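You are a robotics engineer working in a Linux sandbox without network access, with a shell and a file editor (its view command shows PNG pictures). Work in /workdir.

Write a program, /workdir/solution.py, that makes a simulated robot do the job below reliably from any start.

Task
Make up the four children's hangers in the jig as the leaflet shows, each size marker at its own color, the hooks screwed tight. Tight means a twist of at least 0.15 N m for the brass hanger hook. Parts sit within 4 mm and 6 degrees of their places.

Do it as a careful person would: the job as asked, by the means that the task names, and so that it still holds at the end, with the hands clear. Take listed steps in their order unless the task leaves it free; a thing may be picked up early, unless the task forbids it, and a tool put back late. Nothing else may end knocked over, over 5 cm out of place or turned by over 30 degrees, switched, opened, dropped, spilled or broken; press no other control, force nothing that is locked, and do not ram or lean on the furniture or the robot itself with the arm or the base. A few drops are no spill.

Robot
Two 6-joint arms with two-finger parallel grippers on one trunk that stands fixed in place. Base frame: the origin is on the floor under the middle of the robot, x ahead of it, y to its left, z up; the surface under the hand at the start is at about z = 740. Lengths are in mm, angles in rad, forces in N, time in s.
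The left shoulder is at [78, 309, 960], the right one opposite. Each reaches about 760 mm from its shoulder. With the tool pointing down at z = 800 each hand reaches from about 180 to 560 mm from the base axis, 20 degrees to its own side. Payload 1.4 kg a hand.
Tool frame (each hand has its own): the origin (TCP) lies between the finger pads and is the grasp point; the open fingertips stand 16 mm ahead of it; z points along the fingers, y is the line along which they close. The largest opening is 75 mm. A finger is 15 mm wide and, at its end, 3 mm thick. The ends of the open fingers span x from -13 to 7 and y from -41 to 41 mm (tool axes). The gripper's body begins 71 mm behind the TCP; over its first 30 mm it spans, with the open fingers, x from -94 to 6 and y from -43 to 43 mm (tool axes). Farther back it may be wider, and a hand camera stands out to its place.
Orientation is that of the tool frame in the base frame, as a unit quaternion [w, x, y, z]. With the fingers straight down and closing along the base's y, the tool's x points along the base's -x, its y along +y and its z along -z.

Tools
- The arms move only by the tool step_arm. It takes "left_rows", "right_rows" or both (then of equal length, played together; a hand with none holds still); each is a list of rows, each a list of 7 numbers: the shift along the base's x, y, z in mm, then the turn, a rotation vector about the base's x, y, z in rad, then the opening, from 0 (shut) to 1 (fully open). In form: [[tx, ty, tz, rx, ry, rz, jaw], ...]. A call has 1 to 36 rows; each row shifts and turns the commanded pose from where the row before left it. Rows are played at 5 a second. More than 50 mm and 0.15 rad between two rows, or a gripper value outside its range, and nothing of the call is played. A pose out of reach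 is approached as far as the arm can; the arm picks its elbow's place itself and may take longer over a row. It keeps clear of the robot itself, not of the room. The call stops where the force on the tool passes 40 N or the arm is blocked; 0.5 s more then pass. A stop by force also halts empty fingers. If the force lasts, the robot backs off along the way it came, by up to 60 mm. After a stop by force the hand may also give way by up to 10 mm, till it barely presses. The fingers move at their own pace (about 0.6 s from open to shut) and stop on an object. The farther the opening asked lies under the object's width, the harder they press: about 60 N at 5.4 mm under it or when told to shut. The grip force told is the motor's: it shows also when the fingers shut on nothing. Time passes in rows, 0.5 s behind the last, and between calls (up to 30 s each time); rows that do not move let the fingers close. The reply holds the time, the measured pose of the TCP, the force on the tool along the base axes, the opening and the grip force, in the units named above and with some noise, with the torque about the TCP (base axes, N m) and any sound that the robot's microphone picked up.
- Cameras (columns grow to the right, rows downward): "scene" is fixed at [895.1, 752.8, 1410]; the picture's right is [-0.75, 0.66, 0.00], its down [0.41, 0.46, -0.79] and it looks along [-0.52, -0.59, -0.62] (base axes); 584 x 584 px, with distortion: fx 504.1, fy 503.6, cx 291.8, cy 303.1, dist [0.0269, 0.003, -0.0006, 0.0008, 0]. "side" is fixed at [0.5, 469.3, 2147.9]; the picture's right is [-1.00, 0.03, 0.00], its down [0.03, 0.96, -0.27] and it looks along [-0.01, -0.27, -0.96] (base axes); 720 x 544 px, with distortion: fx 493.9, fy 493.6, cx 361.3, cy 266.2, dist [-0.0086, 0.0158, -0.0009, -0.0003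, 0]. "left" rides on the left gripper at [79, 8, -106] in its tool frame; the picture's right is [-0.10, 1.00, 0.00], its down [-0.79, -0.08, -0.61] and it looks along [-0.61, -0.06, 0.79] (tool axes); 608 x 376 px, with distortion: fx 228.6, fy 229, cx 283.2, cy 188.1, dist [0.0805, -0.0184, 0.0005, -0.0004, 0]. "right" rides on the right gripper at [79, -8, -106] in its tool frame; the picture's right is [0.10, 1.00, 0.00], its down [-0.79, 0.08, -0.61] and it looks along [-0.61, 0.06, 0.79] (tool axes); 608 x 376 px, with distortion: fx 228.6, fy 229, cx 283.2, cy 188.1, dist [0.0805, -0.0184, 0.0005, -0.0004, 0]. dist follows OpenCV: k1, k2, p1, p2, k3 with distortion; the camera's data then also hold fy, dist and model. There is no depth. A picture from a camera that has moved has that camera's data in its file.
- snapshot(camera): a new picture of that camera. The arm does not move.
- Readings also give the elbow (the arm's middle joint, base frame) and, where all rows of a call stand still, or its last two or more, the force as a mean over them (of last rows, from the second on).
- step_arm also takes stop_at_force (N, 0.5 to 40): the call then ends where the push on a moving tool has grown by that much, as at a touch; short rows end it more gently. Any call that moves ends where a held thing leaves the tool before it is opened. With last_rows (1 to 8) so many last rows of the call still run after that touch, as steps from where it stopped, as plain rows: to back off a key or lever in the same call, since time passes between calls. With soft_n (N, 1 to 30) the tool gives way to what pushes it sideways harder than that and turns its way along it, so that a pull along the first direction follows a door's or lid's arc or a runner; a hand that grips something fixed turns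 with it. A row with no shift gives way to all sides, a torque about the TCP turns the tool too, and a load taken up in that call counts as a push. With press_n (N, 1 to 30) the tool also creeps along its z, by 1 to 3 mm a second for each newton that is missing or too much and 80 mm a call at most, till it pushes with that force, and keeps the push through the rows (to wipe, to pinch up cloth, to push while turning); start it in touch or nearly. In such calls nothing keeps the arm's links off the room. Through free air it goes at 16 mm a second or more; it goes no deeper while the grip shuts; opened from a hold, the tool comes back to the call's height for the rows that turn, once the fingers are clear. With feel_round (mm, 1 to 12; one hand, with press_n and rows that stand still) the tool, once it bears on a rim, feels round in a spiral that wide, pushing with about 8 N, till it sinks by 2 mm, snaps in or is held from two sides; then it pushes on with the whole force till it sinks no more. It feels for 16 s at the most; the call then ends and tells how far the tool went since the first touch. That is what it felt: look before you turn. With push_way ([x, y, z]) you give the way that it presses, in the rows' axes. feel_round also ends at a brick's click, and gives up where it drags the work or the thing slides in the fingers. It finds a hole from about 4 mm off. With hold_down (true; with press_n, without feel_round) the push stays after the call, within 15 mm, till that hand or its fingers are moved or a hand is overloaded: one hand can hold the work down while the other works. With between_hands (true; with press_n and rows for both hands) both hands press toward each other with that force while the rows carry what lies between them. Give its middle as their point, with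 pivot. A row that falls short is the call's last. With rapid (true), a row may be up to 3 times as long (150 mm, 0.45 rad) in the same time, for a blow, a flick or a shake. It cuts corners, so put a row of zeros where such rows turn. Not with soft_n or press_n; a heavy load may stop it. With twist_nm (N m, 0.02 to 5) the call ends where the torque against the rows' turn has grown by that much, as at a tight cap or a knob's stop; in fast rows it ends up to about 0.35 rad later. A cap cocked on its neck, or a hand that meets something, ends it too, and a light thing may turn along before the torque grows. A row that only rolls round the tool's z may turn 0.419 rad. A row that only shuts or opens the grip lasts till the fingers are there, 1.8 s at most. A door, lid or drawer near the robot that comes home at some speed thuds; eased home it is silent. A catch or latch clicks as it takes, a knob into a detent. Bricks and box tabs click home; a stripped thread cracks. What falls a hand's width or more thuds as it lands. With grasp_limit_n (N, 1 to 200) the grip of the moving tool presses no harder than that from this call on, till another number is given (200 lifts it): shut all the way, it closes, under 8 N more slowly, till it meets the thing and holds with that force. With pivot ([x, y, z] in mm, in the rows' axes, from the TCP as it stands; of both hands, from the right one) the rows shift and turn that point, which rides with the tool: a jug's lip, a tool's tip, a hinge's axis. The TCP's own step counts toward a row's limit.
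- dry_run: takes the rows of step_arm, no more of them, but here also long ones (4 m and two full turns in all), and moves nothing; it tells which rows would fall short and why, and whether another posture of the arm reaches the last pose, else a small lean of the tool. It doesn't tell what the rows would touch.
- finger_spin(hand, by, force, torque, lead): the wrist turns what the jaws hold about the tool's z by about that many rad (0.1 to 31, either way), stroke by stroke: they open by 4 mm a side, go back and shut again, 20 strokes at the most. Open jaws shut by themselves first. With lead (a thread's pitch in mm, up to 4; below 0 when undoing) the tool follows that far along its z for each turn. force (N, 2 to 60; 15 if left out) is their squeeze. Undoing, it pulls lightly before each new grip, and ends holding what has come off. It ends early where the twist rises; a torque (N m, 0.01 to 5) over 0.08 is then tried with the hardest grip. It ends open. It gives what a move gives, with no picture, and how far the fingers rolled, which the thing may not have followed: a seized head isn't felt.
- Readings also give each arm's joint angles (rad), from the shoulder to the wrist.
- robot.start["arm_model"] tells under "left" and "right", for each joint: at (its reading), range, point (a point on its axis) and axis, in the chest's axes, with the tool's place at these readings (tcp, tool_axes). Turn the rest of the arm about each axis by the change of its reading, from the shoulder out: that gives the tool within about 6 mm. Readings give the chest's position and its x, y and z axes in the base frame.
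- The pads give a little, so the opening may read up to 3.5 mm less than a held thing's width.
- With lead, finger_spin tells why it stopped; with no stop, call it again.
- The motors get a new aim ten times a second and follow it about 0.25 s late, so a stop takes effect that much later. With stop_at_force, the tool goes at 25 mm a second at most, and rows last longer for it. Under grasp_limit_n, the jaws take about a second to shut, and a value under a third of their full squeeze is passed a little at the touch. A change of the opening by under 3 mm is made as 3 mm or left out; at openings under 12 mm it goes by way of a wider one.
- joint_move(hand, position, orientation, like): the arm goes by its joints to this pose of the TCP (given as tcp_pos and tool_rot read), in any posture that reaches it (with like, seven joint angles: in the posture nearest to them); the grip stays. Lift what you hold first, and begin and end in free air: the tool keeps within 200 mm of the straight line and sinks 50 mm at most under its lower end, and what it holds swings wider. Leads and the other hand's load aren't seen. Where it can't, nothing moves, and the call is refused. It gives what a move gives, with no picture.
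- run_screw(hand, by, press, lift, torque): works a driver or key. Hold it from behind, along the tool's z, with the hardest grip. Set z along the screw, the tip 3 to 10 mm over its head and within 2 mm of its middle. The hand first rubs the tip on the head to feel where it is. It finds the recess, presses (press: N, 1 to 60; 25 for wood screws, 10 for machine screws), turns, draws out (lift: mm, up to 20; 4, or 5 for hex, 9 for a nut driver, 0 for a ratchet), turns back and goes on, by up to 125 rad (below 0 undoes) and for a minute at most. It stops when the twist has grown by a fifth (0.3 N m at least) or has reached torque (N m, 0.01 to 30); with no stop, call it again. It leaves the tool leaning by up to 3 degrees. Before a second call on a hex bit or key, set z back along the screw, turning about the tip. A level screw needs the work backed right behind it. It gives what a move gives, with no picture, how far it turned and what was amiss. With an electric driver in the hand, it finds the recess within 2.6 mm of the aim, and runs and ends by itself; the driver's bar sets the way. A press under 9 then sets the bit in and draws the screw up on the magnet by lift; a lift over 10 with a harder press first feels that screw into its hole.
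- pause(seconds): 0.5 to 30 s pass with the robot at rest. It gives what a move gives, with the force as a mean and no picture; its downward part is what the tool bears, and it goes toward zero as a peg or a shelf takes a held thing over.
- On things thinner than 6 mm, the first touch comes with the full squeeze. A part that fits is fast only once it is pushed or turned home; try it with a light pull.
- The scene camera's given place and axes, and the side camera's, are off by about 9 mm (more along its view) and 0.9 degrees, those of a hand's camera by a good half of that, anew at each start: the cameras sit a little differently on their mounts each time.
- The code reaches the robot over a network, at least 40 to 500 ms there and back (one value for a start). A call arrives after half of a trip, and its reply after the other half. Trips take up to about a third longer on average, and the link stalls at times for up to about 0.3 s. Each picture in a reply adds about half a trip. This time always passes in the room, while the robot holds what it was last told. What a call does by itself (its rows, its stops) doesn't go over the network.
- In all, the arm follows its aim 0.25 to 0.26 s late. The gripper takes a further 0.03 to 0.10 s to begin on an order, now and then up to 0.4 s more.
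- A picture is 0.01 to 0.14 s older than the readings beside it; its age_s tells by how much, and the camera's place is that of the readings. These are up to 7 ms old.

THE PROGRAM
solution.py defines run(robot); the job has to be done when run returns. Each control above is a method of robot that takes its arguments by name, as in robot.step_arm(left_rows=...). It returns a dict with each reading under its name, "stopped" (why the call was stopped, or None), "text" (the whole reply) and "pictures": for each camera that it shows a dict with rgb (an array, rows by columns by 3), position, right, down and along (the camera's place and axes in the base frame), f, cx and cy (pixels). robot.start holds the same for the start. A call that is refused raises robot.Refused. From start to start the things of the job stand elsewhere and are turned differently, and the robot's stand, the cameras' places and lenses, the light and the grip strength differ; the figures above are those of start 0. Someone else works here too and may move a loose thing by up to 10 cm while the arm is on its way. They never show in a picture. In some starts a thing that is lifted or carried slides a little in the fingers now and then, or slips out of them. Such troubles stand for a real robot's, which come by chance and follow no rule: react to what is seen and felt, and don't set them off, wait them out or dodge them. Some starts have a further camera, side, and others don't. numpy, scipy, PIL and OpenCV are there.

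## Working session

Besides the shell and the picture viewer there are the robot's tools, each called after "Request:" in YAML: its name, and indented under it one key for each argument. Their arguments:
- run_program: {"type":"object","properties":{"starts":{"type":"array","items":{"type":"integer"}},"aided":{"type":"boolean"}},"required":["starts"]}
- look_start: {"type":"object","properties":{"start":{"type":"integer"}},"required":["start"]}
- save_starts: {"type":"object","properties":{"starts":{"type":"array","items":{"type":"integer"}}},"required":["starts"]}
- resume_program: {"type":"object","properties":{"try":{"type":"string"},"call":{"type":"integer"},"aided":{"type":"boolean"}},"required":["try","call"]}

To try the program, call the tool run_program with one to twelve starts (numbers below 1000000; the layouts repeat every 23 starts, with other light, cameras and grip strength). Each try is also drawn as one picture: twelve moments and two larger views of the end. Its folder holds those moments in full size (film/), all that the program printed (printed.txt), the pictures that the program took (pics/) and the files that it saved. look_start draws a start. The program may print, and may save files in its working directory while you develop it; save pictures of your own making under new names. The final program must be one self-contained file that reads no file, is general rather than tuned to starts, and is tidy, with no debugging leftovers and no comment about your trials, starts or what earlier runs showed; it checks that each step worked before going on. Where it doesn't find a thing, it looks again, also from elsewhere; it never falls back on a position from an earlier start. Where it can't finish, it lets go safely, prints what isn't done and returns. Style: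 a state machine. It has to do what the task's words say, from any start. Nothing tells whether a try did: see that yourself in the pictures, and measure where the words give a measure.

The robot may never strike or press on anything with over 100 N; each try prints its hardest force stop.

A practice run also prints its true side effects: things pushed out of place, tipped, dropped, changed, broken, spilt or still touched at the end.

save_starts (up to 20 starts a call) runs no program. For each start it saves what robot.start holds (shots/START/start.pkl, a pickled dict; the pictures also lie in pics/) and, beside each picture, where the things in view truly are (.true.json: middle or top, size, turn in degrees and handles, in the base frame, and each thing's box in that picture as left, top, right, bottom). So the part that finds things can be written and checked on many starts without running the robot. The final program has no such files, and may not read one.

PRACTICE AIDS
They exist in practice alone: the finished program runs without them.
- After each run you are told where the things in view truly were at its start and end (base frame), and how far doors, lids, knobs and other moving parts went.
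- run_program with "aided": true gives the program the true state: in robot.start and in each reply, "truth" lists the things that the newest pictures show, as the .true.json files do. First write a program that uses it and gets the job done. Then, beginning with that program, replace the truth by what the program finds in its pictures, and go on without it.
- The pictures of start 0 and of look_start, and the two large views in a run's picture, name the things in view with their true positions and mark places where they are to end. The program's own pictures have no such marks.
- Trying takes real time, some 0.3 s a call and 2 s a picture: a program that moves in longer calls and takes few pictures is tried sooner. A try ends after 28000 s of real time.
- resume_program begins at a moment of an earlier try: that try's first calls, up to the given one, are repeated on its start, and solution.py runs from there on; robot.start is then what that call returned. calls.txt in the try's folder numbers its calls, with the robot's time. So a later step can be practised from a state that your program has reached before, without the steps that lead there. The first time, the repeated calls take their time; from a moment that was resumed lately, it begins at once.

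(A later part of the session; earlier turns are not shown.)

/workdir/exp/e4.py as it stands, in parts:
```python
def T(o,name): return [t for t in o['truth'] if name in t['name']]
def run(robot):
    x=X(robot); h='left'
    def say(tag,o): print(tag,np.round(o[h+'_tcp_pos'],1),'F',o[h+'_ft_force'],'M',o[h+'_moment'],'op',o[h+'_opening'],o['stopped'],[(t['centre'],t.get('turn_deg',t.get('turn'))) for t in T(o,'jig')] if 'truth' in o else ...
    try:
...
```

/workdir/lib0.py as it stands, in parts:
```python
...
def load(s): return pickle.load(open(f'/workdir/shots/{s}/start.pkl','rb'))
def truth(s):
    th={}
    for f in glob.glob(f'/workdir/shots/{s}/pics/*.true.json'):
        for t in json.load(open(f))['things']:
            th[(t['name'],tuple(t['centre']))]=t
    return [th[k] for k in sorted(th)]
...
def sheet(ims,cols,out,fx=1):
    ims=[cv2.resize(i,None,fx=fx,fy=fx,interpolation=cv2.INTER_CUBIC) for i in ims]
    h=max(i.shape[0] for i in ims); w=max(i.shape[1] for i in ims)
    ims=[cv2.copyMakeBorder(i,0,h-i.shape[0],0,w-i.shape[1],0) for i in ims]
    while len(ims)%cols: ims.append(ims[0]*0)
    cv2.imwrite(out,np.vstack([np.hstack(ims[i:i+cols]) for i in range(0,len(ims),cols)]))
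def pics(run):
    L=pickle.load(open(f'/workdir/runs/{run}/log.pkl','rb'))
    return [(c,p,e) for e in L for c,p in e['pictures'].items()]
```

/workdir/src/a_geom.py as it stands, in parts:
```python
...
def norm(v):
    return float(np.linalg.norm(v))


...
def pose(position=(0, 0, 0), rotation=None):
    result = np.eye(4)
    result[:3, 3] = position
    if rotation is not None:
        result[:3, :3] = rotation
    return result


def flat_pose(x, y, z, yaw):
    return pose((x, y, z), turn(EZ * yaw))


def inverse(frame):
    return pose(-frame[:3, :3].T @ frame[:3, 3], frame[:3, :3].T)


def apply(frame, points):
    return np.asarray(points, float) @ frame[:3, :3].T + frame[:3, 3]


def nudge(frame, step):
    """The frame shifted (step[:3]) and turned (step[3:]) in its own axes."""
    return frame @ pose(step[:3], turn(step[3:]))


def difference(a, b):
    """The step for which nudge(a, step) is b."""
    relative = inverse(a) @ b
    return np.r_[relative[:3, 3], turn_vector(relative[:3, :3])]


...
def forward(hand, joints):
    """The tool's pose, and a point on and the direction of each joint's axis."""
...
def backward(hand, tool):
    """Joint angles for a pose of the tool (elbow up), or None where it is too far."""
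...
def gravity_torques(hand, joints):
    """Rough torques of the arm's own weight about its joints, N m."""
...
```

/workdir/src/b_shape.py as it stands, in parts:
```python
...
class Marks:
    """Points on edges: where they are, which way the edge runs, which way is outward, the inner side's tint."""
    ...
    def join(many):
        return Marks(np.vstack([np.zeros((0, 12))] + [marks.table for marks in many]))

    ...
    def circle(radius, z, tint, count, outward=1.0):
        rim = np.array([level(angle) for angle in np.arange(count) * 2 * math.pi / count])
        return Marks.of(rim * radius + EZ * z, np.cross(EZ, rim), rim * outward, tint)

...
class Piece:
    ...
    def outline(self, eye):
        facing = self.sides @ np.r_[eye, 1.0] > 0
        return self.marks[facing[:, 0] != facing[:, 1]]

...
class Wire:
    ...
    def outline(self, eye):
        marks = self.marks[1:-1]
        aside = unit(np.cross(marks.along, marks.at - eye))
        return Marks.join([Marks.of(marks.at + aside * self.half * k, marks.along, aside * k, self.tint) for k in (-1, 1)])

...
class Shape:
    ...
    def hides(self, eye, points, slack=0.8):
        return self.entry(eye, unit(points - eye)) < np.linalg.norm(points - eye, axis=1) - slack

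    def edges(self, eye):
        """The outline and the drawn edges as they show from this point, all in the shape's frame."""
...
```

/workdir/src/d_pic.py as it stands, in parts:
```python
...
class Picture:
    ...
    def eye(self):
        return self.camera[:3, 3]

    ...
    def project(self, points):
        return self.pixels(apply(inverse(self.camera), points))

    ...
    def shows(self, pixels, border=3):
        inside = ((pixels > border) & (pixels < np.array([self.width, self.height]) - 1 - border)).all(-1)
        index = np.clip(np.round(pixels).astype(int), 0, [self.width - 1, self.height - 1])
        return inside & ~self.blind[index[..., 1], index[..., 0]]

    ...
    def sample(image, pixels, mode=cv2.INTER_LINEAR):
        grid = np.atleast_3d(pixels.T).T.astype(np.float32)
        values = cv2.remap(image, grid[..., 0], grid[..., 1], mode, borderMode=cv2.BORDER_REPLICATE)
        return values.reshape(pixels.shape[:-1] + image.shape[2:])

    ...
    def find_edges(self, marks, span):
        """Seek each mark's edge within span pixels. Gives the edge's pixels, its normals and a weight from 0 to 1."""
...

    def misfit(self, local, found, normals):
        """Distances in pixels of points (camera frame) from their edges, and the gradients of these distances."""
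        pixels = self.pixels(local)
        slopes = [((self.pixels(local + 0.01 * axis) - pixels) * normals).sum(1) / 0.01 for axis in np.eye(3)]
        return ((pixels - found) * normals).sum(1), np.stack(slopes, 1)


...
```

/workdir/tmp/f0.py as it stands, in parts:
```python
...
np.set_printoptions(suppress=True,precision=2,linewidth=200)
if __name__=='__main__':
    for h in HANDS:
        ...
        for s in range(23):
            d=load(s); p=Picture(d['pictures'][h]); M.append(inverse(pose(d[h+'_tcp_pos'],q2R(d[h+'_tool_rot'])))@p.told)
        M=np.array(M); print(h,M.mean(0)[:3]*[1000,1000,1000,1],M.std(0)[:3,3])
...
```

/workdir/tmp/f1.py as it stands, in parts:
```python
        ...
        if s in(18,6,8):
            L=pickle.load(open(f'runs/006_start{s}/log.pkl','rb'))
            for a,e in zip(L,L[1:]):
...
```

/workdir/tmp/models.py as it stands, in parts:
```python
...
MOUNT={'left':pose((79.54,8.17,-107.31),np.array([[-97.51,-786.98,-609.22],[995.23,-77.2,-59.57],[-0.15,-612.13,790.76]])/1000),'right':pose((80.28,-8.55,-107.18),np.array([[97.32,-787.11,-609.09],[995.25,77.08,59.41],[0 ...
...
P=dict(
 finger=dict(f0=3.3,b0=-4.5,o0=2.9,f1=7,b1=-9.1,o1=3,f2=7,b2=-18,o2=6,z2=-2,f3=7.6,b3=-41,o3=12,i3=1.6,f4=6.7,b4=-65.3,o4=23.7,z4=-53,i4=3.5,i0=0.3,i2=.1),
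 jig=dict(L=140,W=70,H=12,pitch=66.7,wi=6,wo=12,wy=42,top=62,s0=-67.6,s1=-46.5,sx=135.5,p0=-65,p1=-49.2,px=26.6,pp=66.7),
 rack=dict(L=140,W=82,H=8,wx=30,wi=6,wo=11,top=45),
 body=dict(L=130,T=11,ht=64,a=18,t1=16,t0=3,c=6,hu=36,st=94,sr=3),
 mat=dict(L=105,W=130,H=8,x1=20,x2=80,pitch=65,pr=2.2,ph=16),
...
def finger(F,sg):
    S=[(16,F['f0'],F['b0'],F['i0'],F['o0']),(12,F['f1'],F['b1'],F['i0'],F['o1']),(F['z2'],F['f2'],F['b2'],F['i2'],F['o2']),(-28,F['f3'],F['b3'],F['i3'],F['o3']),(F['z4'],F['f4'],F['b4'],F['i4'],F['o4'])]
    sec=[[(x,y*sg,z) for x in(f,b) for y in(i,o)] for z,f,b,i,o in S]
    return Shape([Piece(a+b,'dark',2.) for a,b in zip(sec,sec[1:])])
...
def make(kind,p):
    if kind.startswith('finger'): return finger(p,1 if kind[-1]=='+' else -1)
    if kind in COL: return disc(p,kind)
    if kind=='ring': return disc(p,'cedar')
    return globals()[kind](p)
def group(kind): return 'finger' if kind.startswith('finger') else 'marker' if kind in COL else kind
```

View /workdir/tmp/a.png

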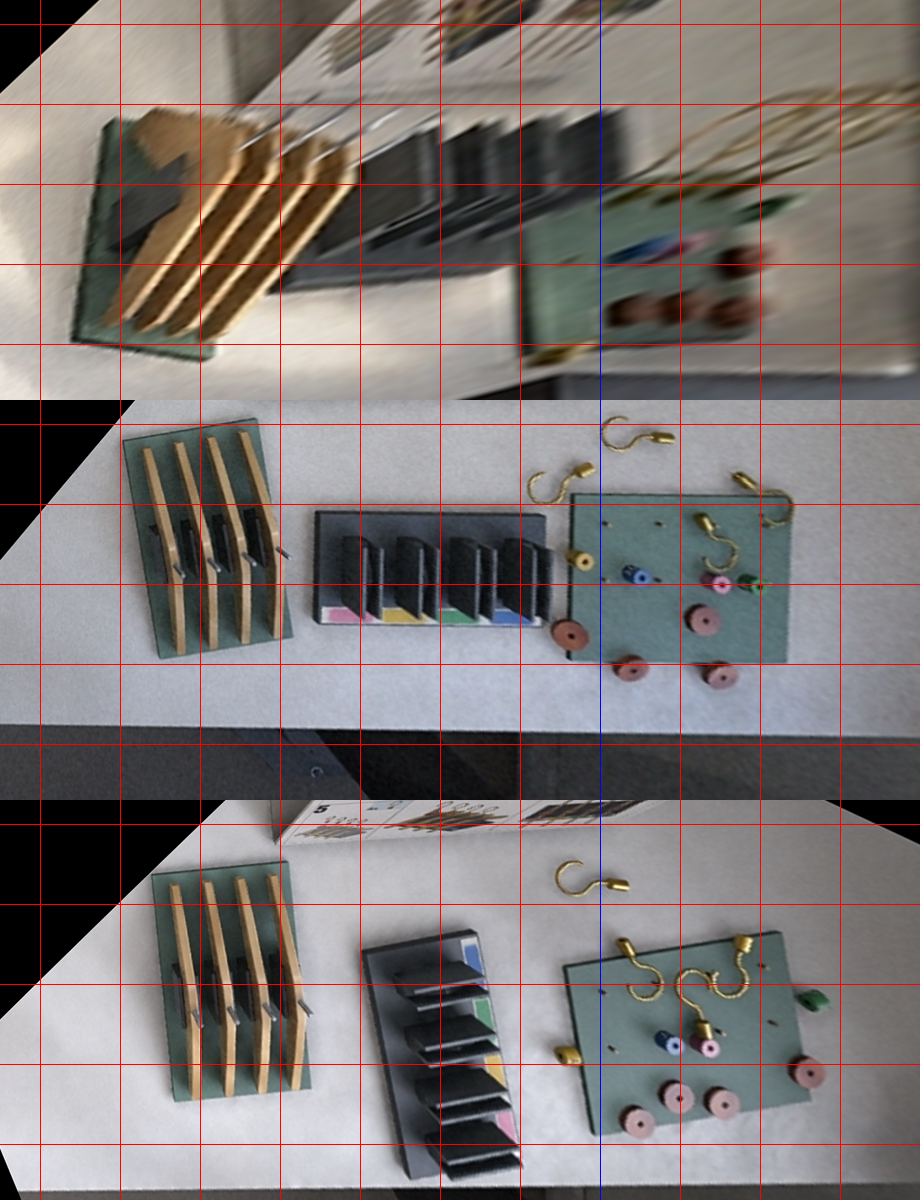

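```bash
cd /workdir && python3 - <<'EOF'
s=open('src/d_pic.py').read()
i=s.index('    def misfit(')
s=s[:i]+'''    def visible(self, shape, frame, screens=()):
        """The shape's edge marks in the room that this picture can show; screens are (shape, pose) pairs in the way."""
        marks = shape.edges(apply(inverse(frame), self.eye)).moved(frame)
        local = apply(inverse(self.camera), marks.at)
        marks = marks[(local[:, 2] > 20) & self.shows(self.pixels(local))]
        for other, place in screens:
            back = inverse(place)
            if len(marks):
                marks = marks[~other.hides(apply(back, self.eye), apply(back, marks.at), 2.0)]
        return marks

    def match(self, marks, span):
        """Marks in the room against the picture's edges: errors in pixels, their slopes per mm, and weights."""
        local = marks.moved(inverse(self.camera))
        found, normals, weights = self.find_edges(local, span)
        pixels = self.pixels(local.at)
        slopes = [((self.pixels(local.at + 0.01 * axis) - pixels) * normals).sum(1) / 0.01 for axis in self.camera[:3, :3]]
        errors = ((pixels - found) * normals).sum(1)
        return errors, np.stack(slopes, 1), weights / (1 + (errors / (0.3 * span + 0.1)) ** 2) ** 2

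    def contrast(self, marks, twists, width):
        """For each trial twist of the marks: how well colours this many pixels to either side fit their tints."""
        local = marks.moved(inverse(self.camera))
        _, normals = self.normals(local)
        moved = marks.at + twists[:, None, :3] + np.cross(twists[:, None, 3:], marks.at)
        pixels = self.project(moved)
        image = cv2.GaussianBlur(np.log(self.smooth + 12), (0, 0), 0.45 * width)
        drop = self.sample(image, pixels - normals * width) - self.sample(image, pixels + normals * width)
        grey = np.abs(marks.tint.sum(1)) > 1.5
        merit = np.clip((drop * marks.tint).sum(2) / np.where(grey, 0.9, 0.15), -0.5, 1)
        return (merit * self.shows(pixels)).mean(1)


def twist_about(point, axis):
    """A twist is (shift of the origin, turn); this one turns about an axis through a point."""
    return np.concatenate([np.cross(point, axis), axis], -1)


def twists_at(point, axes=np.eye(3)):
    """Columns: shifts along the axes, then turns about them through the point."""
    return np.vstack([np.c_[axes.T, np.zeros((3, 3))], twist_about(point, axes.T)]).T


def twist_slopes(marks, slopes):
    return np.c_[slopes, np.cross(marks.at, slopes)]


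def agreement(errors, weights):
    """The share of the marks that lie on an edge of the picture."""
    return float(np.mean((np.abs(errors) < 0.8) * np.minimum(1, weights * 2.5))) if len(errors) else 0.0
'''
open('src/d_pic.py','w').write(s)
EOF
cat > src/e_rig.py <<'EOF'


# ======================================================================================
# Calibration: the arms' errors and the fixtures' places, from the hand cameras' pictures
# ======================================================================================

class View(Picture):
    """A hand camera's picture together with the state of its arm."""

    def __init__(self, data, hand, opening):
        super().__init__(data)
        self.hand, self.opening = hand, opening
        self.joints = backward(hand, self.told @ inverse(MOUNT[hand]))
        self.tool = self.told @ inverse(MOUNT[hand])
        self.give = np.zeros(6)
        self.lesson = None
        self.seen = {}

    def fingers(self):
        return [(FINGERS[k], self.tool @ pose(EY * k * self.opening / 2)) for k in (-1, 1)]

    def mask_gripper(self, grow):
        back = inverse(self.camera)
        self.blind = self.cover(PALM, back @ self.tool, grow)
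        for shape, place in self.fingers():
            self.blind |= self.cover(shape, back @ place, grow)


class Rig:
    """A Gaussian belief about each arm (joint offsets, sag, play, camera mount) and the fixtures (x, y, yaw)."""

    ARM = np.r_[[1.3 * DEG] * 6, [0.6 * DEG] * 4, 0.25 * DEG, [4.0] * 3, [0.25 * DEG] * 3]
    GIVE = np.array([0.07, 0.07, 0.07, 0.09, 0.09, 0.15]) * DEG
    PLACE = np.array([20.0, 20.0, 5 * DEG])
    PIXEL = 1.0

    def __init__(self):
        size = len(self.ARM)
        self.index = {hand: np.arange(size) + k * size for k, hand in enumerate(HANDS)}
        self.values = np.zeros(2 * size)
        self.sureness = np.diag(np.tile(self.ARM, 2) ** -2.0)
        self.evidence = np.zeros(2 * size)
        self.fixtures = {}
        self.give = {hand: np.zeros(6) for hand in HANDS}

    def place(self, name, guess, spread=PLACE):
        """Begin a new belief about where a fixture stands."""
        count = len(self.values)
        self.fixtures[name] = np.arange(3) + count
        self.values = np.r_[self.values, guess]
        self.evidence = np.r_[self.evidence, np.array(guess) / spread ** 2]
        self.sureness = np.pad(self.sureness, (0, 3))
        self.sureness[count:, count:] = np.diag(spread ** -2.0)

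    def pose_of(self, name, values=None):
        x, y, yaw = (self.values if values is None else values)[self.fixtures[name]]
        return flat_pose(x, y, TABLE, yaw)

    @staticmethod
    def bends(hand, joints):
        """How much each of an arm's eleven error terms bends each joint."""
        torques = gravity_torques(hand, joints)
        return np.c_[np.eye(6), np.diag(torques)[:, 1:5], np.eye(6)[5] * np.clip(torques[5] / 0.05, -1, 1)]

    def joint_errors(self, hand, joints):
        return self.bends(hand, joints) @ self.values[self.index[hand][:11]] + self.give[hand]

    def true_tool(self, hand, read):
        joints = backward(hand, read)
        return read if joints is None else forward(hand, joints + self.joint_errors(hand, joints))[0]

    def read_joints(self, hand, tool):
        """The joint readings at which the tool truly has this pose; None if there are none."""
        joints = backward(hand, tool)
        if joints is None:
            return None
        return joints - self.joint_errors(hand, joints - self.joint_errors(hand, joints))

    def mount(self, hand, values=None):
        return nudge(MOUNT[hand], (self.values if values is None else values)[self.index[hand][11:]])

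    def set_view(self, view, values):
        """Put the view where these values say; gives the twists of its tool and of its camera alone, per value."""
        own, bends = self.index[view.hand], self.bends(view.hand, view.joints)
        view.tool, points, axes = forward(view.hand, view.joints + bends @ values[own[:11]] + view.give)
        view.camera = view.tool @ self.mount(view.hand, values)
        arm, mount = np.zeros((2, 6, len(values) + 6))
        arm[:, -6:] = twist_about(points, axes).T
        arm[:, own[:11]] = arm[:, -6:] @ bends
        mount[:, own[11:]] = twists_at(view.eye, view.camera[:3, :3])
        return arm, mount

    def targets(self, view, values, names, screens):
        """For each name: its marks in this view, and their twist against the camera per value."""
        arm, mount = self.set_view(view, values)
        result = {}
        for name in names:
            if name == "fingers":
                blind, view.blind = view.blind, view.cover(PALM, inverse(view.camera) @ view.tool, 4)
                pair = view.fingers()
                result[name] = Marks.join([view.visible(*pair[k], [pair[1 - k]]) for k in (0, 1)]), -mount
                view.blind = blind
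            else:
                frame, own = self.pose_of(name, values), np.zeros_like(arm)
                own[:, self.fixtures[name]] = twists_at(frame[:3, 3])[:, [0, 1, 5]]
                others = [(SHAPES[n], self.pose_of(n, values)) for n in self.fixtures if n != name]
                result[name] = view.visible(SHAPES[name], frame, others + screens(values)), own - arm - mount
        return {name: pair for name, pair in result.items() if len(pair[0]) >= 25}

    def forget(self, view):
        if view.lesson is not None:
            count = len(view.lesson[1])
            self.sureness[:count, :count] -= view.lesson[0]
            self.evidence[:count] -= view.lesson[1]
            view.lesson = None
            self.values = np.linalg.solve(self.sureness, self.evidence)

    def search(self, view, names, screens, state, spread):
        """Where the belief is vague, move the state to the best of many trial alignments."""
        random = np.random.default_rng(0)
        for name in names:
            view.give = state[-6:]
            target = self.targets(view, state[:-6], [name], screens).get(name)
            if target is None:
                continue
            marks, twists = target
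            marks = marks[marks.tint.any(1)]
            marks = marks[::max(1, len(marks) // 90)]
            cover = twists @ spread @ twists.T
            trials = random.multivariate_normal(np.zeros(6), cover, 900, method="eigh")
            moves = view.project(marks.at + trials[:40, None, :3] + np.cross(trials[:40, None, 3:], marks.at)) - view.project(marks.at)
            doubt = math.sqrt(np.mean(moves ** 2))
            if doubt < 1.2:
                continue
            width, best, scale = float(np.clip(0.6 * doubt, 2, 10)), np.zeros(6), 1.4
            for _ in range(5):
                twists_tried = np.vstack([best, best + trials * scale])
                merit = view.contrast(marks, twists_tried, width)
                best = twists_tried[merit.argmax()]
                trials = random.permutation(trials)[:500]
                width, scale = max(1.5, 0.62 * width), 0.55 * scale
            if merit.max() > 0.3:
                gain = spread @ twists.T @ np.linalg.inv(cover + 1e-9 * np.diag(np.diag(cover)))
                state = state + gain @ best
                spread = spread - 0.98 * gain @ twists @ spread
        return state

    def learn(self, view, names, screens=lambda values: [], fresh=True):
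        """Align the view with these fixtures and keep what it shows. view.seen tells how well each agreed."""
        state = np.r_[self.values, view.give]
        self.forget(view)
        prior = np.pad(self.sureness, (0, 6))
        prior[-6:, -6:] = np.diag(self.GIVE ** -2.0)
        mean = np.r_[self.values, np.zeros(6)]
        self.set_view(view, state[:-6])
        view.mask_gripper(4)
        if fresh:
            state = self.search(view, names, screens, mean, np.linalg.inv(prior))
        view.seen = {}
        for span in (4, 3, 2.5, 2, 2) if fresh else (2.5, 2, 2):
            view.give = state[-6:]
            sureness, pull, before = np.zeros_like(prior), np.zeros_like(mean), view.seen
            view.seen = {}
            for name, (marks, twists) in self.targets(view, state[:-6], names, screens).items():
                errors, slopes, weights = view.match(marks, span)
                view.seen[name] = agreement(errors, weights)
                if span > 2 or not before or view.seen[name] > 0.3:
                    slopes = twist_slopes(marks, slopes)
                    weighted = slopes.T * weights / self.PIXEL ** 2
                    sureness += twists.T @ (weighted @ slopes) @ twists
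                    pull -= twists.T @ (weighted @ errors)
            evidence = sureness @ state + pull
            state = np.linalg.solve(prior + sureness, prior @ mean + evidence)
        view.give = state[-6:]
        share = sureness[:-6, -6:] @ np.linalg.inv((prior + sureness)[-6:, -6:])
        view.lesson = sureness[:-6, :-6] - share @ sureness[-6:, :-6], evidence[:-6] - share @ evidence[-6:]
        self.sureness += view.lesson[0]
        self.evidence += view.lesson[1]
        self.values = state[:-6]
        self.give[view.hand] = view.give
        self.set_view(view, self.values)
        view.mask_gripper(3)
EOF
sed -i 's/\[a-d\]_/[abd]_/' tmp/f0.py
cat > tmp/m1.py <<'EOF'
from models import *
import time
P['rack'].update(L=150,W=85); P['mat'].update(W=135,x1=5,x2=75)
import os
if os.path.exists('tmp/P.pkl'): P.update(pickle.load(open('tmp/P.pkl','rb')))
FINGERS={k:finger(P['finger'],k) for k in(-1,1)}
PALM=Shape([box(-94,12,-60,60,-101,-50,'dark')])
SHAPES={k:make(k,P[k]) for k in('jig','rack','mat','body')}
exec(open('/workdir/src/e_rig.py').read())
MAT={18:(397,-47,4),6:(505,-100,-2),8:(437,-108,9)}
def views(run):
    L=pickle.load(open(f'runs/{run}/log.pkl','rb')); V=[]; op={}
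    for e in L:
        for h in HANDS:
            if h+'_opening' in e: op[h]=e[h+'_opening']
        for h in HANDS:
            if h in e['pictures']: v=View(e['pictures'][h],h,op[h]); v.tag=e.get('tag','start'); V.append(v)
    return V
def draw(p,px,fx=2,g=.8):
    im=cv2.resize((255*(p.rgb[:,:,::-1]/255.)**g).astype(np.uint8),None,fx=fx,fy=fx,interpolation=cv2.INTER_CUBIC)
    for u in px: cv2.circle(im,tuple(np.round(((u+.5)*fx-.5)*16).astype(int)),12,(0,0,255),-1,shift=4)
    return im
if __name__=='__main__':
  out={}
  for s in MAT:
    t0=time.time(); V=views(f'006_start{s}'); T=truth(s); r=Rig(); J=[t for t in T if 'jig' in t['name']][0]; B=[t for t in T if 'body' in t['name']]
    r.place('jig',[*J['centre'][:2],J['yaw']*DEG],np.array([1,1,.5*DEG])); r.place('rack',[*np.mean([b['centre'] for b in B],0)[:2],B[0]['yaw']*DEG],np.array([2,2,.5*DEG])); r.place('mat',np.array(MAT[s])*[1,1,DEG])
    scr=lambda val:[(SHAPES['body'],r.pose_of('rack',val)@pose((0,y,8))) for y in(-60,-20,20,60)]
    for v in V:
        if v.tag=='start': r.learn(v,['fingers'])
    V.sort(key=lambda v:['jig','mat','hook','rack','start','finger'].index(v.tag))
    for fresh in(True,False):
        for v in V: r.learn(v,(['fingers'] if v.tag in('start','finger') else [])+(['jig','mat','rack'] if v.hand=='left' else ['mat','jig']),scr,fresh)
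    print(s,round(time.time()-t0),'s'); print(' '.join(v.tag[0]+':'+','.join(f'{k[0]}{int(q*100)}' for k,q in v.seen.items()) for v in V[::2]))
    for h in HANDS: print(h,r.values[r.index[h]]/np.r_[[DEG]*11,1,1,1,[DEG]*3],np.std([v.give for v in V if v.hand==h],0)/DEG)
    print({k:r.values[i]/[1,1,DEG] for k,i in r.fixtures.items()})
    out[s]=(r.values,r.fixtures,[v.give for v in V])
  pickle.dump(out,open('tmp/cal.pkl','wb'))
EOF
python3 tmp/m1.py
```

```text
18 10 s
j:j51,r40 j:j56,r74 j:j48,m32,r23 j:j41,m49,r5 j:j32,m51,r38 j:j17,m20,r50 j:j55,m48,r59 m:m46,j32 m:m37,j44 m:m54,j57 m:m52 m:m58 m:m48,j41 m:m14,j24 h:m16,j69 h:m53,j39 h:m8,j27 h:m35,j21 h:m56,j73 r:j42,r49 r:j38,r49 r:j54,r43 r:j41,r38 r:j81,r32 r:j57,m45,r37 r:r21 s:f45,j59,m58,r37 f:f54,r40 f:f65,r39 f:f62,r39 f:f55,r39 f:f68,m52,j21 f:f74,m52,j51 f:f7,m57,j40
left [ 0.62 -0.38 -2.47  0.9   1.26 -1.25  0.15  0.26  1.37  0.29 -0.   -3.67  0.98 -1.76 -0.25  0.21 -0.11] [0.05 0.04 0.05 0.07 0.05 0.1 ]
right [-0.52 -0.7   0.21  0.41 -0.61 -2.39  0.12 -0.08  0.65  0.79 -0.13 -2.16  3.28 -1.62  0.07  0.31 -0.14] [0.04 0.06 0.05 0.07 0.07 0.08]
{'jig': array([452.61, 272.05,  95.52]), 'rack': array([440.98, 545.94,  -9.49]), 'mat': array([408.22, -50.87,   4.4 ])}
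6 10 s
j:j66,r98 j:j64,m67,r88 j:j62,m46 j:j64,m56,r71 j:j54,m20,r26 j:j29,m29,r56 j:j37,m82 m:m41,j53 m:m42,j10 m:m17,j61 m:m39,j63 m:m20,j82 m:m26,j76 m:m19,j57 h:m40,j66 h:m44 h:m11 h:m54 h:m24 r:j50,r41 r:j31,r43 r:j50,r47 r:j59,r42 r:j91,r40 r:j74,m34,r47 r:r31 s:f52,j53,m43,r70 f:f50,r41 f:f64,r42 f:f70,r44 f:f50,r43 f:f65,m11,j22 f:f71,m13,j22 f:f7,m13,j22
left [ 0.15 -0.61 -0.03 -0.3  -0.17 -2.73  0.07 -0.1   0.82  0.32  0.15 -6.52  0.25  3.79 -0.77 -0.09 -0.1 ] [0.07 0.03 0.03 0.06 0.07 0.09]
right [-0.71  1.94 -0.62  2.75 -0.42 -2.89 -0.01 -0.33  0.44  0.15 -0.47 -0.1  -5.75  0.85  0.08  0.15  0.09] [0.04 0.04 0.05 0.07 0.04 0.08]
{'jig': array([511.15, 219.29, -90.18]), 'rack': array([552.85, 496.51,  10.18]), 'mat': array([496.4 , -97.28,  -0.01])}
8 11 s
j:j41,m2,r35 j:j54,r59 j:j52,m4,r49 j:j37,m52,r17 j:j48,m62 j:j44,m41,r1 j:j54,m57,r2 m:m52,j35 m:m14,j58 m:m61,j21 m:m40,j34 m:m53 m:m54 m:m55 h:m34 h:m13 h:m8,j42 h:m5,j72 h:m12 r:r46 r:j34,r19 r:j45,r35 r:j6,r21 r:j47,r14 r:j17,r45 r:j18,m44,r45 s:f8,j26,m7,r20 f:f3,r17 f:f5,r16 f:f3,r13 f:f2,r34 f:f71,m4,j56 f:f67,m7,j65 f:f17,m5,j67
left [ 1.75 -0.59  0.98 -0.2   2.89 -4.79  0.1  -0.21  0.81 -0.33  0.03  0.37  3.14  1.48  0.54 -0.06  0.17] [0.04 0.05 0.06 0.06 0.07 0.09]
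right [-1.5  -0.56  2.52  0.59 -2.1   0.    0.05 -0.34 -0.25  0.23  0.18 -1.06 -0.28 -7.6  -0.03 -0.06  0.07] [0.03 0.04 0.04 0.05 0.07 0.08]
{'jig': array([416.03, 208.81,   9.83]), 'rack': array([503.86, 465.22,   4.43]), 'mat': array([436.87, -96.84,   8.31])}
```

```bash
cd /workdir && cat > tmp/m2.py <<'EOF'
from m1 import *
import m1
from scipy.spatial import cKDTree
cal=pickle.load(open('tmp/cal.pkl','rb'))
FIX={('jig','L'),('jig','W'),('body','L')}
keys=[(g,k) for g in P for k in P[g] if (g,k) not in FIX]; P0={g:dict(P[g]) for g in P}
RUN={}
for s in MAT:
    V=views(f'006_start{s}'); V.sort(key=lambda v:['jig','mat','hook','rack','start','finger'].index(v.tag)); T=truth(s)
    r=Rig(); J=[t for t in T if 'jig' in t['name']][0]
    r.place('jig',[*J['centre'][:2],J['yaw']*DEG],np.array([.3,.3,.3*DEG]))
    for k in('rack','mat'): r.place(k,cal[s][0][cal[s][1][k]])
    r.values=cal[s][0].copy()
    for v,g in zip(V,cal[s][2]): v.give=g
    O=[]
    for t in T:
        n=t['name']; c=np.array(t['centre']); y=t['yaw']*DEG
        if 'body' in n: O.append(['body',flat_pose(c[0],c[1],748,y),[3,3,.3,.02,.01,.02]])
        if 'ring' in n and t['tilt']==0: O.append(['ring',flat_pose(c[0],c[1],752.4,y),[3,3,.3,.001,.001,.001]])
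        if 'marker' in n and t['tilt']==0 and c[2]>755: O.append([n.split()[0],flat_pose(c[0],c[1],756,y),[3,3,.3,.001,.001,.001]])
        if 'hook' in n and t['tilt']==0: O.append(['hook',flat_pose(c[0],c[1],748,y+math.pi),[3,3,.1,.02,.02,.1]])
    for o in O: o.append(o[1].copy())
    RUN[s]=(r,V,O)
if os.path.exists('tmp/st.pkl'):
    st=pickle.load(open('tmp/st.pkl','rb'))
    for s,(r,V,O) in RUN.items():
        r.values=st[s][0]
        for v,g in zip(V,st[s][1]): v.give=g
        for o,f in zip(O,st[s][2]): o[1]=f
else:
    for s,d in{18:(0,-3,-2.4),6:(-3.2,-6.6,1.4),8:(-2.9,2.9,.4)}.items():
        if s==8: RUN[s][0].values[11:14]=MOUNT['left'][:3,:3].T@d
KINDS=['finger-','finger+','jig','rack','mat','body','ring','hook',*COL]
def allm(sh,eye): return Marks.join([sh.drawn]+[p.outline(eye) if isinstance(p,Wire) else p.marks for p in sh.pieces])
def feat(m,drawn): return np.c_[m.at,2*np.abs(m.along),m.tint*3]
def build():
    S={k:make(k,P[group(k)]) for k in KINDS}; D={k:[(i,make(k,dict(P[g],**{n:P[g][n]+.03}))) for i,(g,n) in enumerate(keys) if g==group(k)] for k in KINDS}
    m1.FINGERS.update({-1:S['finger-'],1:S['finger+']}); return S,D
def ders(S,D,k,eye):
    a=allm(S[k],eye); out=np.zeros((len(a),len(keys),3)); fa=feat(a,0)
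    for i,sh in D[k]:
        b=allm(sh,eye); j=cKDTree(feat(b,0)).query(fa)[1]; d=(b.at[j]-a.at); d-=a.along*(d*a.along).sum(1)[:,None]; d/=.03; d[np.linalg.norm(d,axis=1)>3]=0; out[:,i]=d
    return cKDTree(fa),out
def items(r,v,O):
    it=[(k,r.pose_of(k),None) for k in r.fixtures]+[(o[0],o[1],i) for i,o in enumerate(O)]
    return it+[('finger'+'-+'[j],f,None) for j,(_,f) in enumerate(v.fingers())]
def step(span,rate=1):
    S,D=build(); cache={k:ders(S,D,k,EZ) for k in KINDS if k!='hook'}; nk=len(keys)
    HH=np.eye(nk)/9*1.; bb=np.zeros(nk); back=[]; Q={}
    for s,(r,V,O) in RUN.items():
        n0=len(r.values); N=nk+n0+6*len(O); H=np.zeros((N,N)); b=np.zeros(N); bk=[]
        H[nk:nk+n0,nk:nk+n0]=r.sureness; b[nk:nk+n0]=r.sureness@r.values-r.evidence
        for i,o in enumerate(O):
            j=nk+n0+6*i+np.arange(6); w=np.array(o[2])**-2.; H[j,j]+=w; b[j]+=w*difference(o[3],o[1])
        for v in V:
            arm,mount=r.set_view(v,r.values); v.mask_gripper(4); it=items(r,v,O); Hv=np.zeros((N+6,N+6)); bv=np.zeros(N+6); v.px=[]
            def wide(t): out=np.zeros((6,N+6)); out[:,nk:nk+n0]=t[:,:n0]; out[:,-6:]=t[:,-6:]; return out
            for ii,(k,f,oi) in enumerate(it):
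                if k.startswith('finger'):
                    if v.tag not in('start','finger','hook'): continue
                    bl=v.blind; v.blind=v.cover(PALM,inverse(v.camera)@v.tool,4); m=v.visible(S[k],f,[(S[a],g) for a,g,_ in it[-2:] if a!=k]); v.blind=bl; tw=wide(-mount)
                    if v.opening<8: m=m[(m.out@f[:3,1])*(1 if k[-1]=='+' else -1)>0]
                else:
                    if norm(f[:3,3]-v.eye)>(600 if oi is None else 400): continue
                    px=v.project(f[:3,3])
                    if oi is not None and k!='body' and not v.shows(px,-30) and not (0<px[0]<608 and 0<px[1]<300): continue
                    m=v.visible(S[k],f,[(S[a],g) for jj,(a,g,_) in enumerate(it[:-2]) if jj!=ii and a in('jig','body','rack') and norm(g[:3,3]-f[:3,3])<(400 if oi is None else 150)]); tw=wide(-arm-mount)
                    if oi is None: tw[:,nk+r.fixtures[k]]=twists_at(f[:3,3])[:,[0,1,5]]
                    else: tw[:,nk+n0+6*oi+np.arange(6)]=twists_at(f[:3,3],f[:3,:3])
                if len(m)<10: continue
                e,sl,w=v.match(m,span); Q.setdefault(group(k),[]).append(agreement(e,w)); v.px.append(v.project(m.at))
                tree,d=cache[k] if k!='hook' else ders(S,D,k,apply(inverse(f),v.eye))
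                A=twist_slopes(m,sl)@tw; A[:,:nk]=np.einsum('nkj,nj->nk',d[tree.query(feat(m.moved(inverse(f)),0))[1]],sl@f[:3,:3])
                c=np.flatnonzero(A.any(0)); A=A[:,c]; Hv[np.ix_(c,c)]+=A.T@(A*w[:,None]); bv[c]+=A.T@(w*e)
            Ai=np.linalg.inv(Hv[-6:,-6:]+np.diag(Rig.GIVE**-2.)); ga=bv[-6:]+v.give/Rig.GIVE**2; AB=Hv[-6:,:-6]
            H+=Hv[:-6,:-6]-AB.T@Ai@AB; b+=bv[:-6]-AB.T@Ai@ga; bk.append((v,Ai,AB,ga))
        Ai=np.linalg.inv(H[nk:,nk:]); AB=H[nk:,:nk]; HH+=H[:nk,:nk]-AB.T@Ai@AB; bb+=b[:nk]-AB.T@Ai@b[nk:]; back.append((r,O,Ai,AB,b[nk:],bk))
    d=-np.linalg.solve(HH,bb)*rate
    for (g,k),x in zip(keys,d): P[g][k]+=float(x)
    for r,O,Ai,AB,ga,bk in back:
        dr=-Ai@(ga*rate+AB@d); n0=len(r.values); r.values=r.values+dr[:n0]
        for i,o in enumerate(O): o[1]=nudge(o[1],dr[n0+6*i:n0+6*i+6])
        for v,Ai,AB,ga in bk: v.give=v.give-Ai@(ga*rate+AB@np.r_[d,dr])
    return {k:round(np.mean(q),2).item() for k,q in Q.items()}
def save():
    pickle.dump(P,open('tmp/P.pkl','wb')); pickle.dump({s:(r.values,[v.give for v in V],[o[1] for o in O]) for s,(r,V,O) in RUN.items()},open('tmp/st.pkl','wb'))
if __name__=='__main__':
    for span in map(float,sys.argv[1:]): q=step(span,1.3)
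    print(q); save()
    for g in P: print(g,{k:round(v,2) for k,v in P[g].items()})
    for s,(r,V,O) in RUN.items():
        for h in HANDS: print(s,h,r.values[r.index[h]]/np.r_[[DEG]*11,1,1,1,[DEG]*3],np.std([v.give for v in V if v.hand==h],0)/DEG)
        print(' '.join(o[0][:2]+str((o[1][:3,3]-o[3][:3,3]).round(1)) for o in O))
    pickle.dump([(s,v.tag,v.rgb,np.vstack(v.px+[np.zeros((0,2))])) for s,(r,V,O) in RUN.items() for v in V],open('tmp/ov.pkl','wb'))
EOF
time python3 tmp/m2.py 5 5 5 4 4 4 4 3 3 3 3 3 2.5 2.5 2 2 2
```

```text
{'jig': 0.78, 'rack': 0.62, 'body': 0.78, 'mat': 0.73, 'hook': 0.9, 'marker': 0.89, 'ring': 0.96, 'finger': 0.5}
finger {'f0': 37.0, 'b0': 37.53, 'o0': 0.05, 'f1': 8.31, 'b1': -3.8, 'o1': 1.91, 'f2': 5.01, 'b2': -11.67, 'o2': 4.93, 'z2': 3.9, 'f3': 9.86, 'b3': -42.04, 'o3': 9.31, 'i3': 1.56, 'f4': 5.21, 'b4': -65.3, 'o4': 23.2, 'z4': -46.93, 'i4': 2.84, 'i0': -0.07, 'i2': -0.16}
jig {'L': 140, 'W': 70, 'H': 14.24, 'pitch': 66.34, 'wi': 7.66, 'wo': 12.04, 'wy': 42.13, 'top': 60.63, 's0': -67.64, 's1': -46.7, 'sx': 135.98, 'p0': -67.73, 'p1': -46.63, 'px': 27.0, 'pp': 66.44}
rack {'L': 144.29, 'W': 85.58, 'H': 5.3, 'wx': 26.96, 'wi': 2.76, 'wo': 11.63, 'top': 31.54}
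body {'L': 130, 'T': 10.65, 'ht': 61.16, 'a': 22.68, 't1': 13.22, 't0': 4.96, 'c': 10.53, 'hu': 35.43, 'st': 92.19, 'sr': 1.11}
mat {'L': 105.53, 'W': 135.94, 'H': 5.77, 'x1': 0.11, 'x2': 70.63, 'pitch': 66.51, 'pr': 2.09, 'ph': 15.49}
ring {'r': 18.09, 'h': 8.97, 'hole': 3.48}
marker {'r': 10.51, 'h': 16.01, 'hole': 3.37}
hook {'nr': 6.94, 'nh': 15.52, 'w': 3.76, 'n1': 25.25, 'R': 19.87, 'cx': 0.01, 'cz': 57.03, 'kx': -0.57, 'kz': 29.61, 'a1': -33.59}
18 left [ 0.62 -0.77 -2.68 -0.55  1.49 -1.63  0.1   0.65  0.33  0.75  0.2  -3.33  1.68 -1.86 -0.19  0.05 -0.59] [0.08 0.06 0.05 0.06 0.08 0.07]
18 right [-0.52 -0.15 -0.18  0.06 -0.65 -2.2   0.07  0.04  0.37  0.69 -0.14 -2.35  3.25 -1.8   0.07  0.39 -0.19] [0.07 0.07 0.06 0.07 0.1  0.08]
bl[-0.4 -1.8 -0.9] ho[-0.1 -1.2 -0.1] ho[-0.3 -2.7 -0.1] ho[-0.5 -2.8 -0.1] ri[-0.9 -3.1 -0.4] ri[-0.6 -1.9 -0.5] ri[-0.6 -2.1 -0.5] ri[-0.7 -2.5 -0.6] bo[0.2 1.4 0.2] bo[0.8 2.2 0.2] bo[0.2 1.8 0.2] bo[ 0.7  2.9 -0.3] pi[-0.1 -2.  -0.6]
6 left [ 0.15 -1.64 -0.41 -1.92 -0.26 -2.96  0.08  0.41 -0.11  0.6   0.11 -5.88  1.93  3.35 -0.61 -0.34 -0.22] [0.1  0.04 0.03 0.05 0.07 0.07]
6 right [-1.02  1.32  1.49  2.35 -0.77 -2.99  0.03 -0.61  0.45 -0.4  -0.12 -0.53 -5.77  0.23  0.02  0.35  0.13] [0.09 0.1  0.09 0.11 0.14 0.1 ]
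bl[-1.  -4.  -1.1] ri[-2.  -4.2 -0.7] gr[-2.2 -4.7 -0.7] bo[ 3.8  0.8 -0.1] bo[ 2.4 -0.3  0.1] bo[ 2.1 -0.6 -0.2] bo[ 3.1 -0.3 -0.6] pi[-1.8 -4.6 -0.7] ye[-0.1 -3.3 -1.2]
8 left [ 0.93 -0.08 -0.07 -0.59  1.54 -5.63  0.02  0.08  0.49  0.61  0.07  3.28  1.97  1.92  0.58  0.01  0.04] [0.07 0.04 0.04 0.09 0.11 0.06]
8 right [-1.22 -0.36  1.29  0.56 -1.64  0.76  0.05 -0.12  0.43  0.05  0.03 -1.89 -0.17 -8.55 -0.07  0.31  0.11] [0.08 0.07 0.06 0.06 0.1  0.07]
bl[-3.3 -1.4 -1. ] ri[-3.3 -0.5 -0.8] ri[-4.2 -1.3 -0.6] ri[-2.9 -1.1 -0.8] ri[-4.7 -1.6 -0.4] bo[3.5 2.1 0.2] bo[ 2.4  2.2 -0.1] bo[ 2.1  2.  -0.2] bo[ 2.1  1.6 -0.3] pi[-3.1 -1.6 -0.8]
real	1m41.385s
user	2m25.774s
sys	0m1.276s
```

```bash
cd /workdir && cat > tmp/ov.py <<'EOF'
import sys; sys.path.insert(0,'/workdir')
from lib0 import *
O=pickle.load(open('tmp/ov.pkl','rb')); ims=[]
for a in sys.argv[2:]:
    s,tag,i,x,y=a.split(','); _,_,rgb,px=[o for o in O if o[0]==int(s) and o[1]==tag][int(i)]; fx=int(sys.argv[1]); x=int(x); y=int(y)
    im=cv2.resize((255*(rgb[:,:,::-1]/255.)**.7).astype(np.uint8),None,fx=fx,fy=fx,interpolation=cv2.INTER_CUBIC)
    for u in px: cv2.circle(im,tuple(np.round(((u+.5)*fx-.5)*16).astype(int)),12,(0,0,255),-1,shift=4)
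    ims.append(im[y*fx:y*fx+560,x*fx:x*fx+800])
sheet(ims,2,'tmp/a.png')
EOF
python3 tmp/ov.py 3 6,rack,3,150,40 18,rack,7,150,20 6,jig,3,150,30 6,finger,3,160,100
```

```text
(no output)
```

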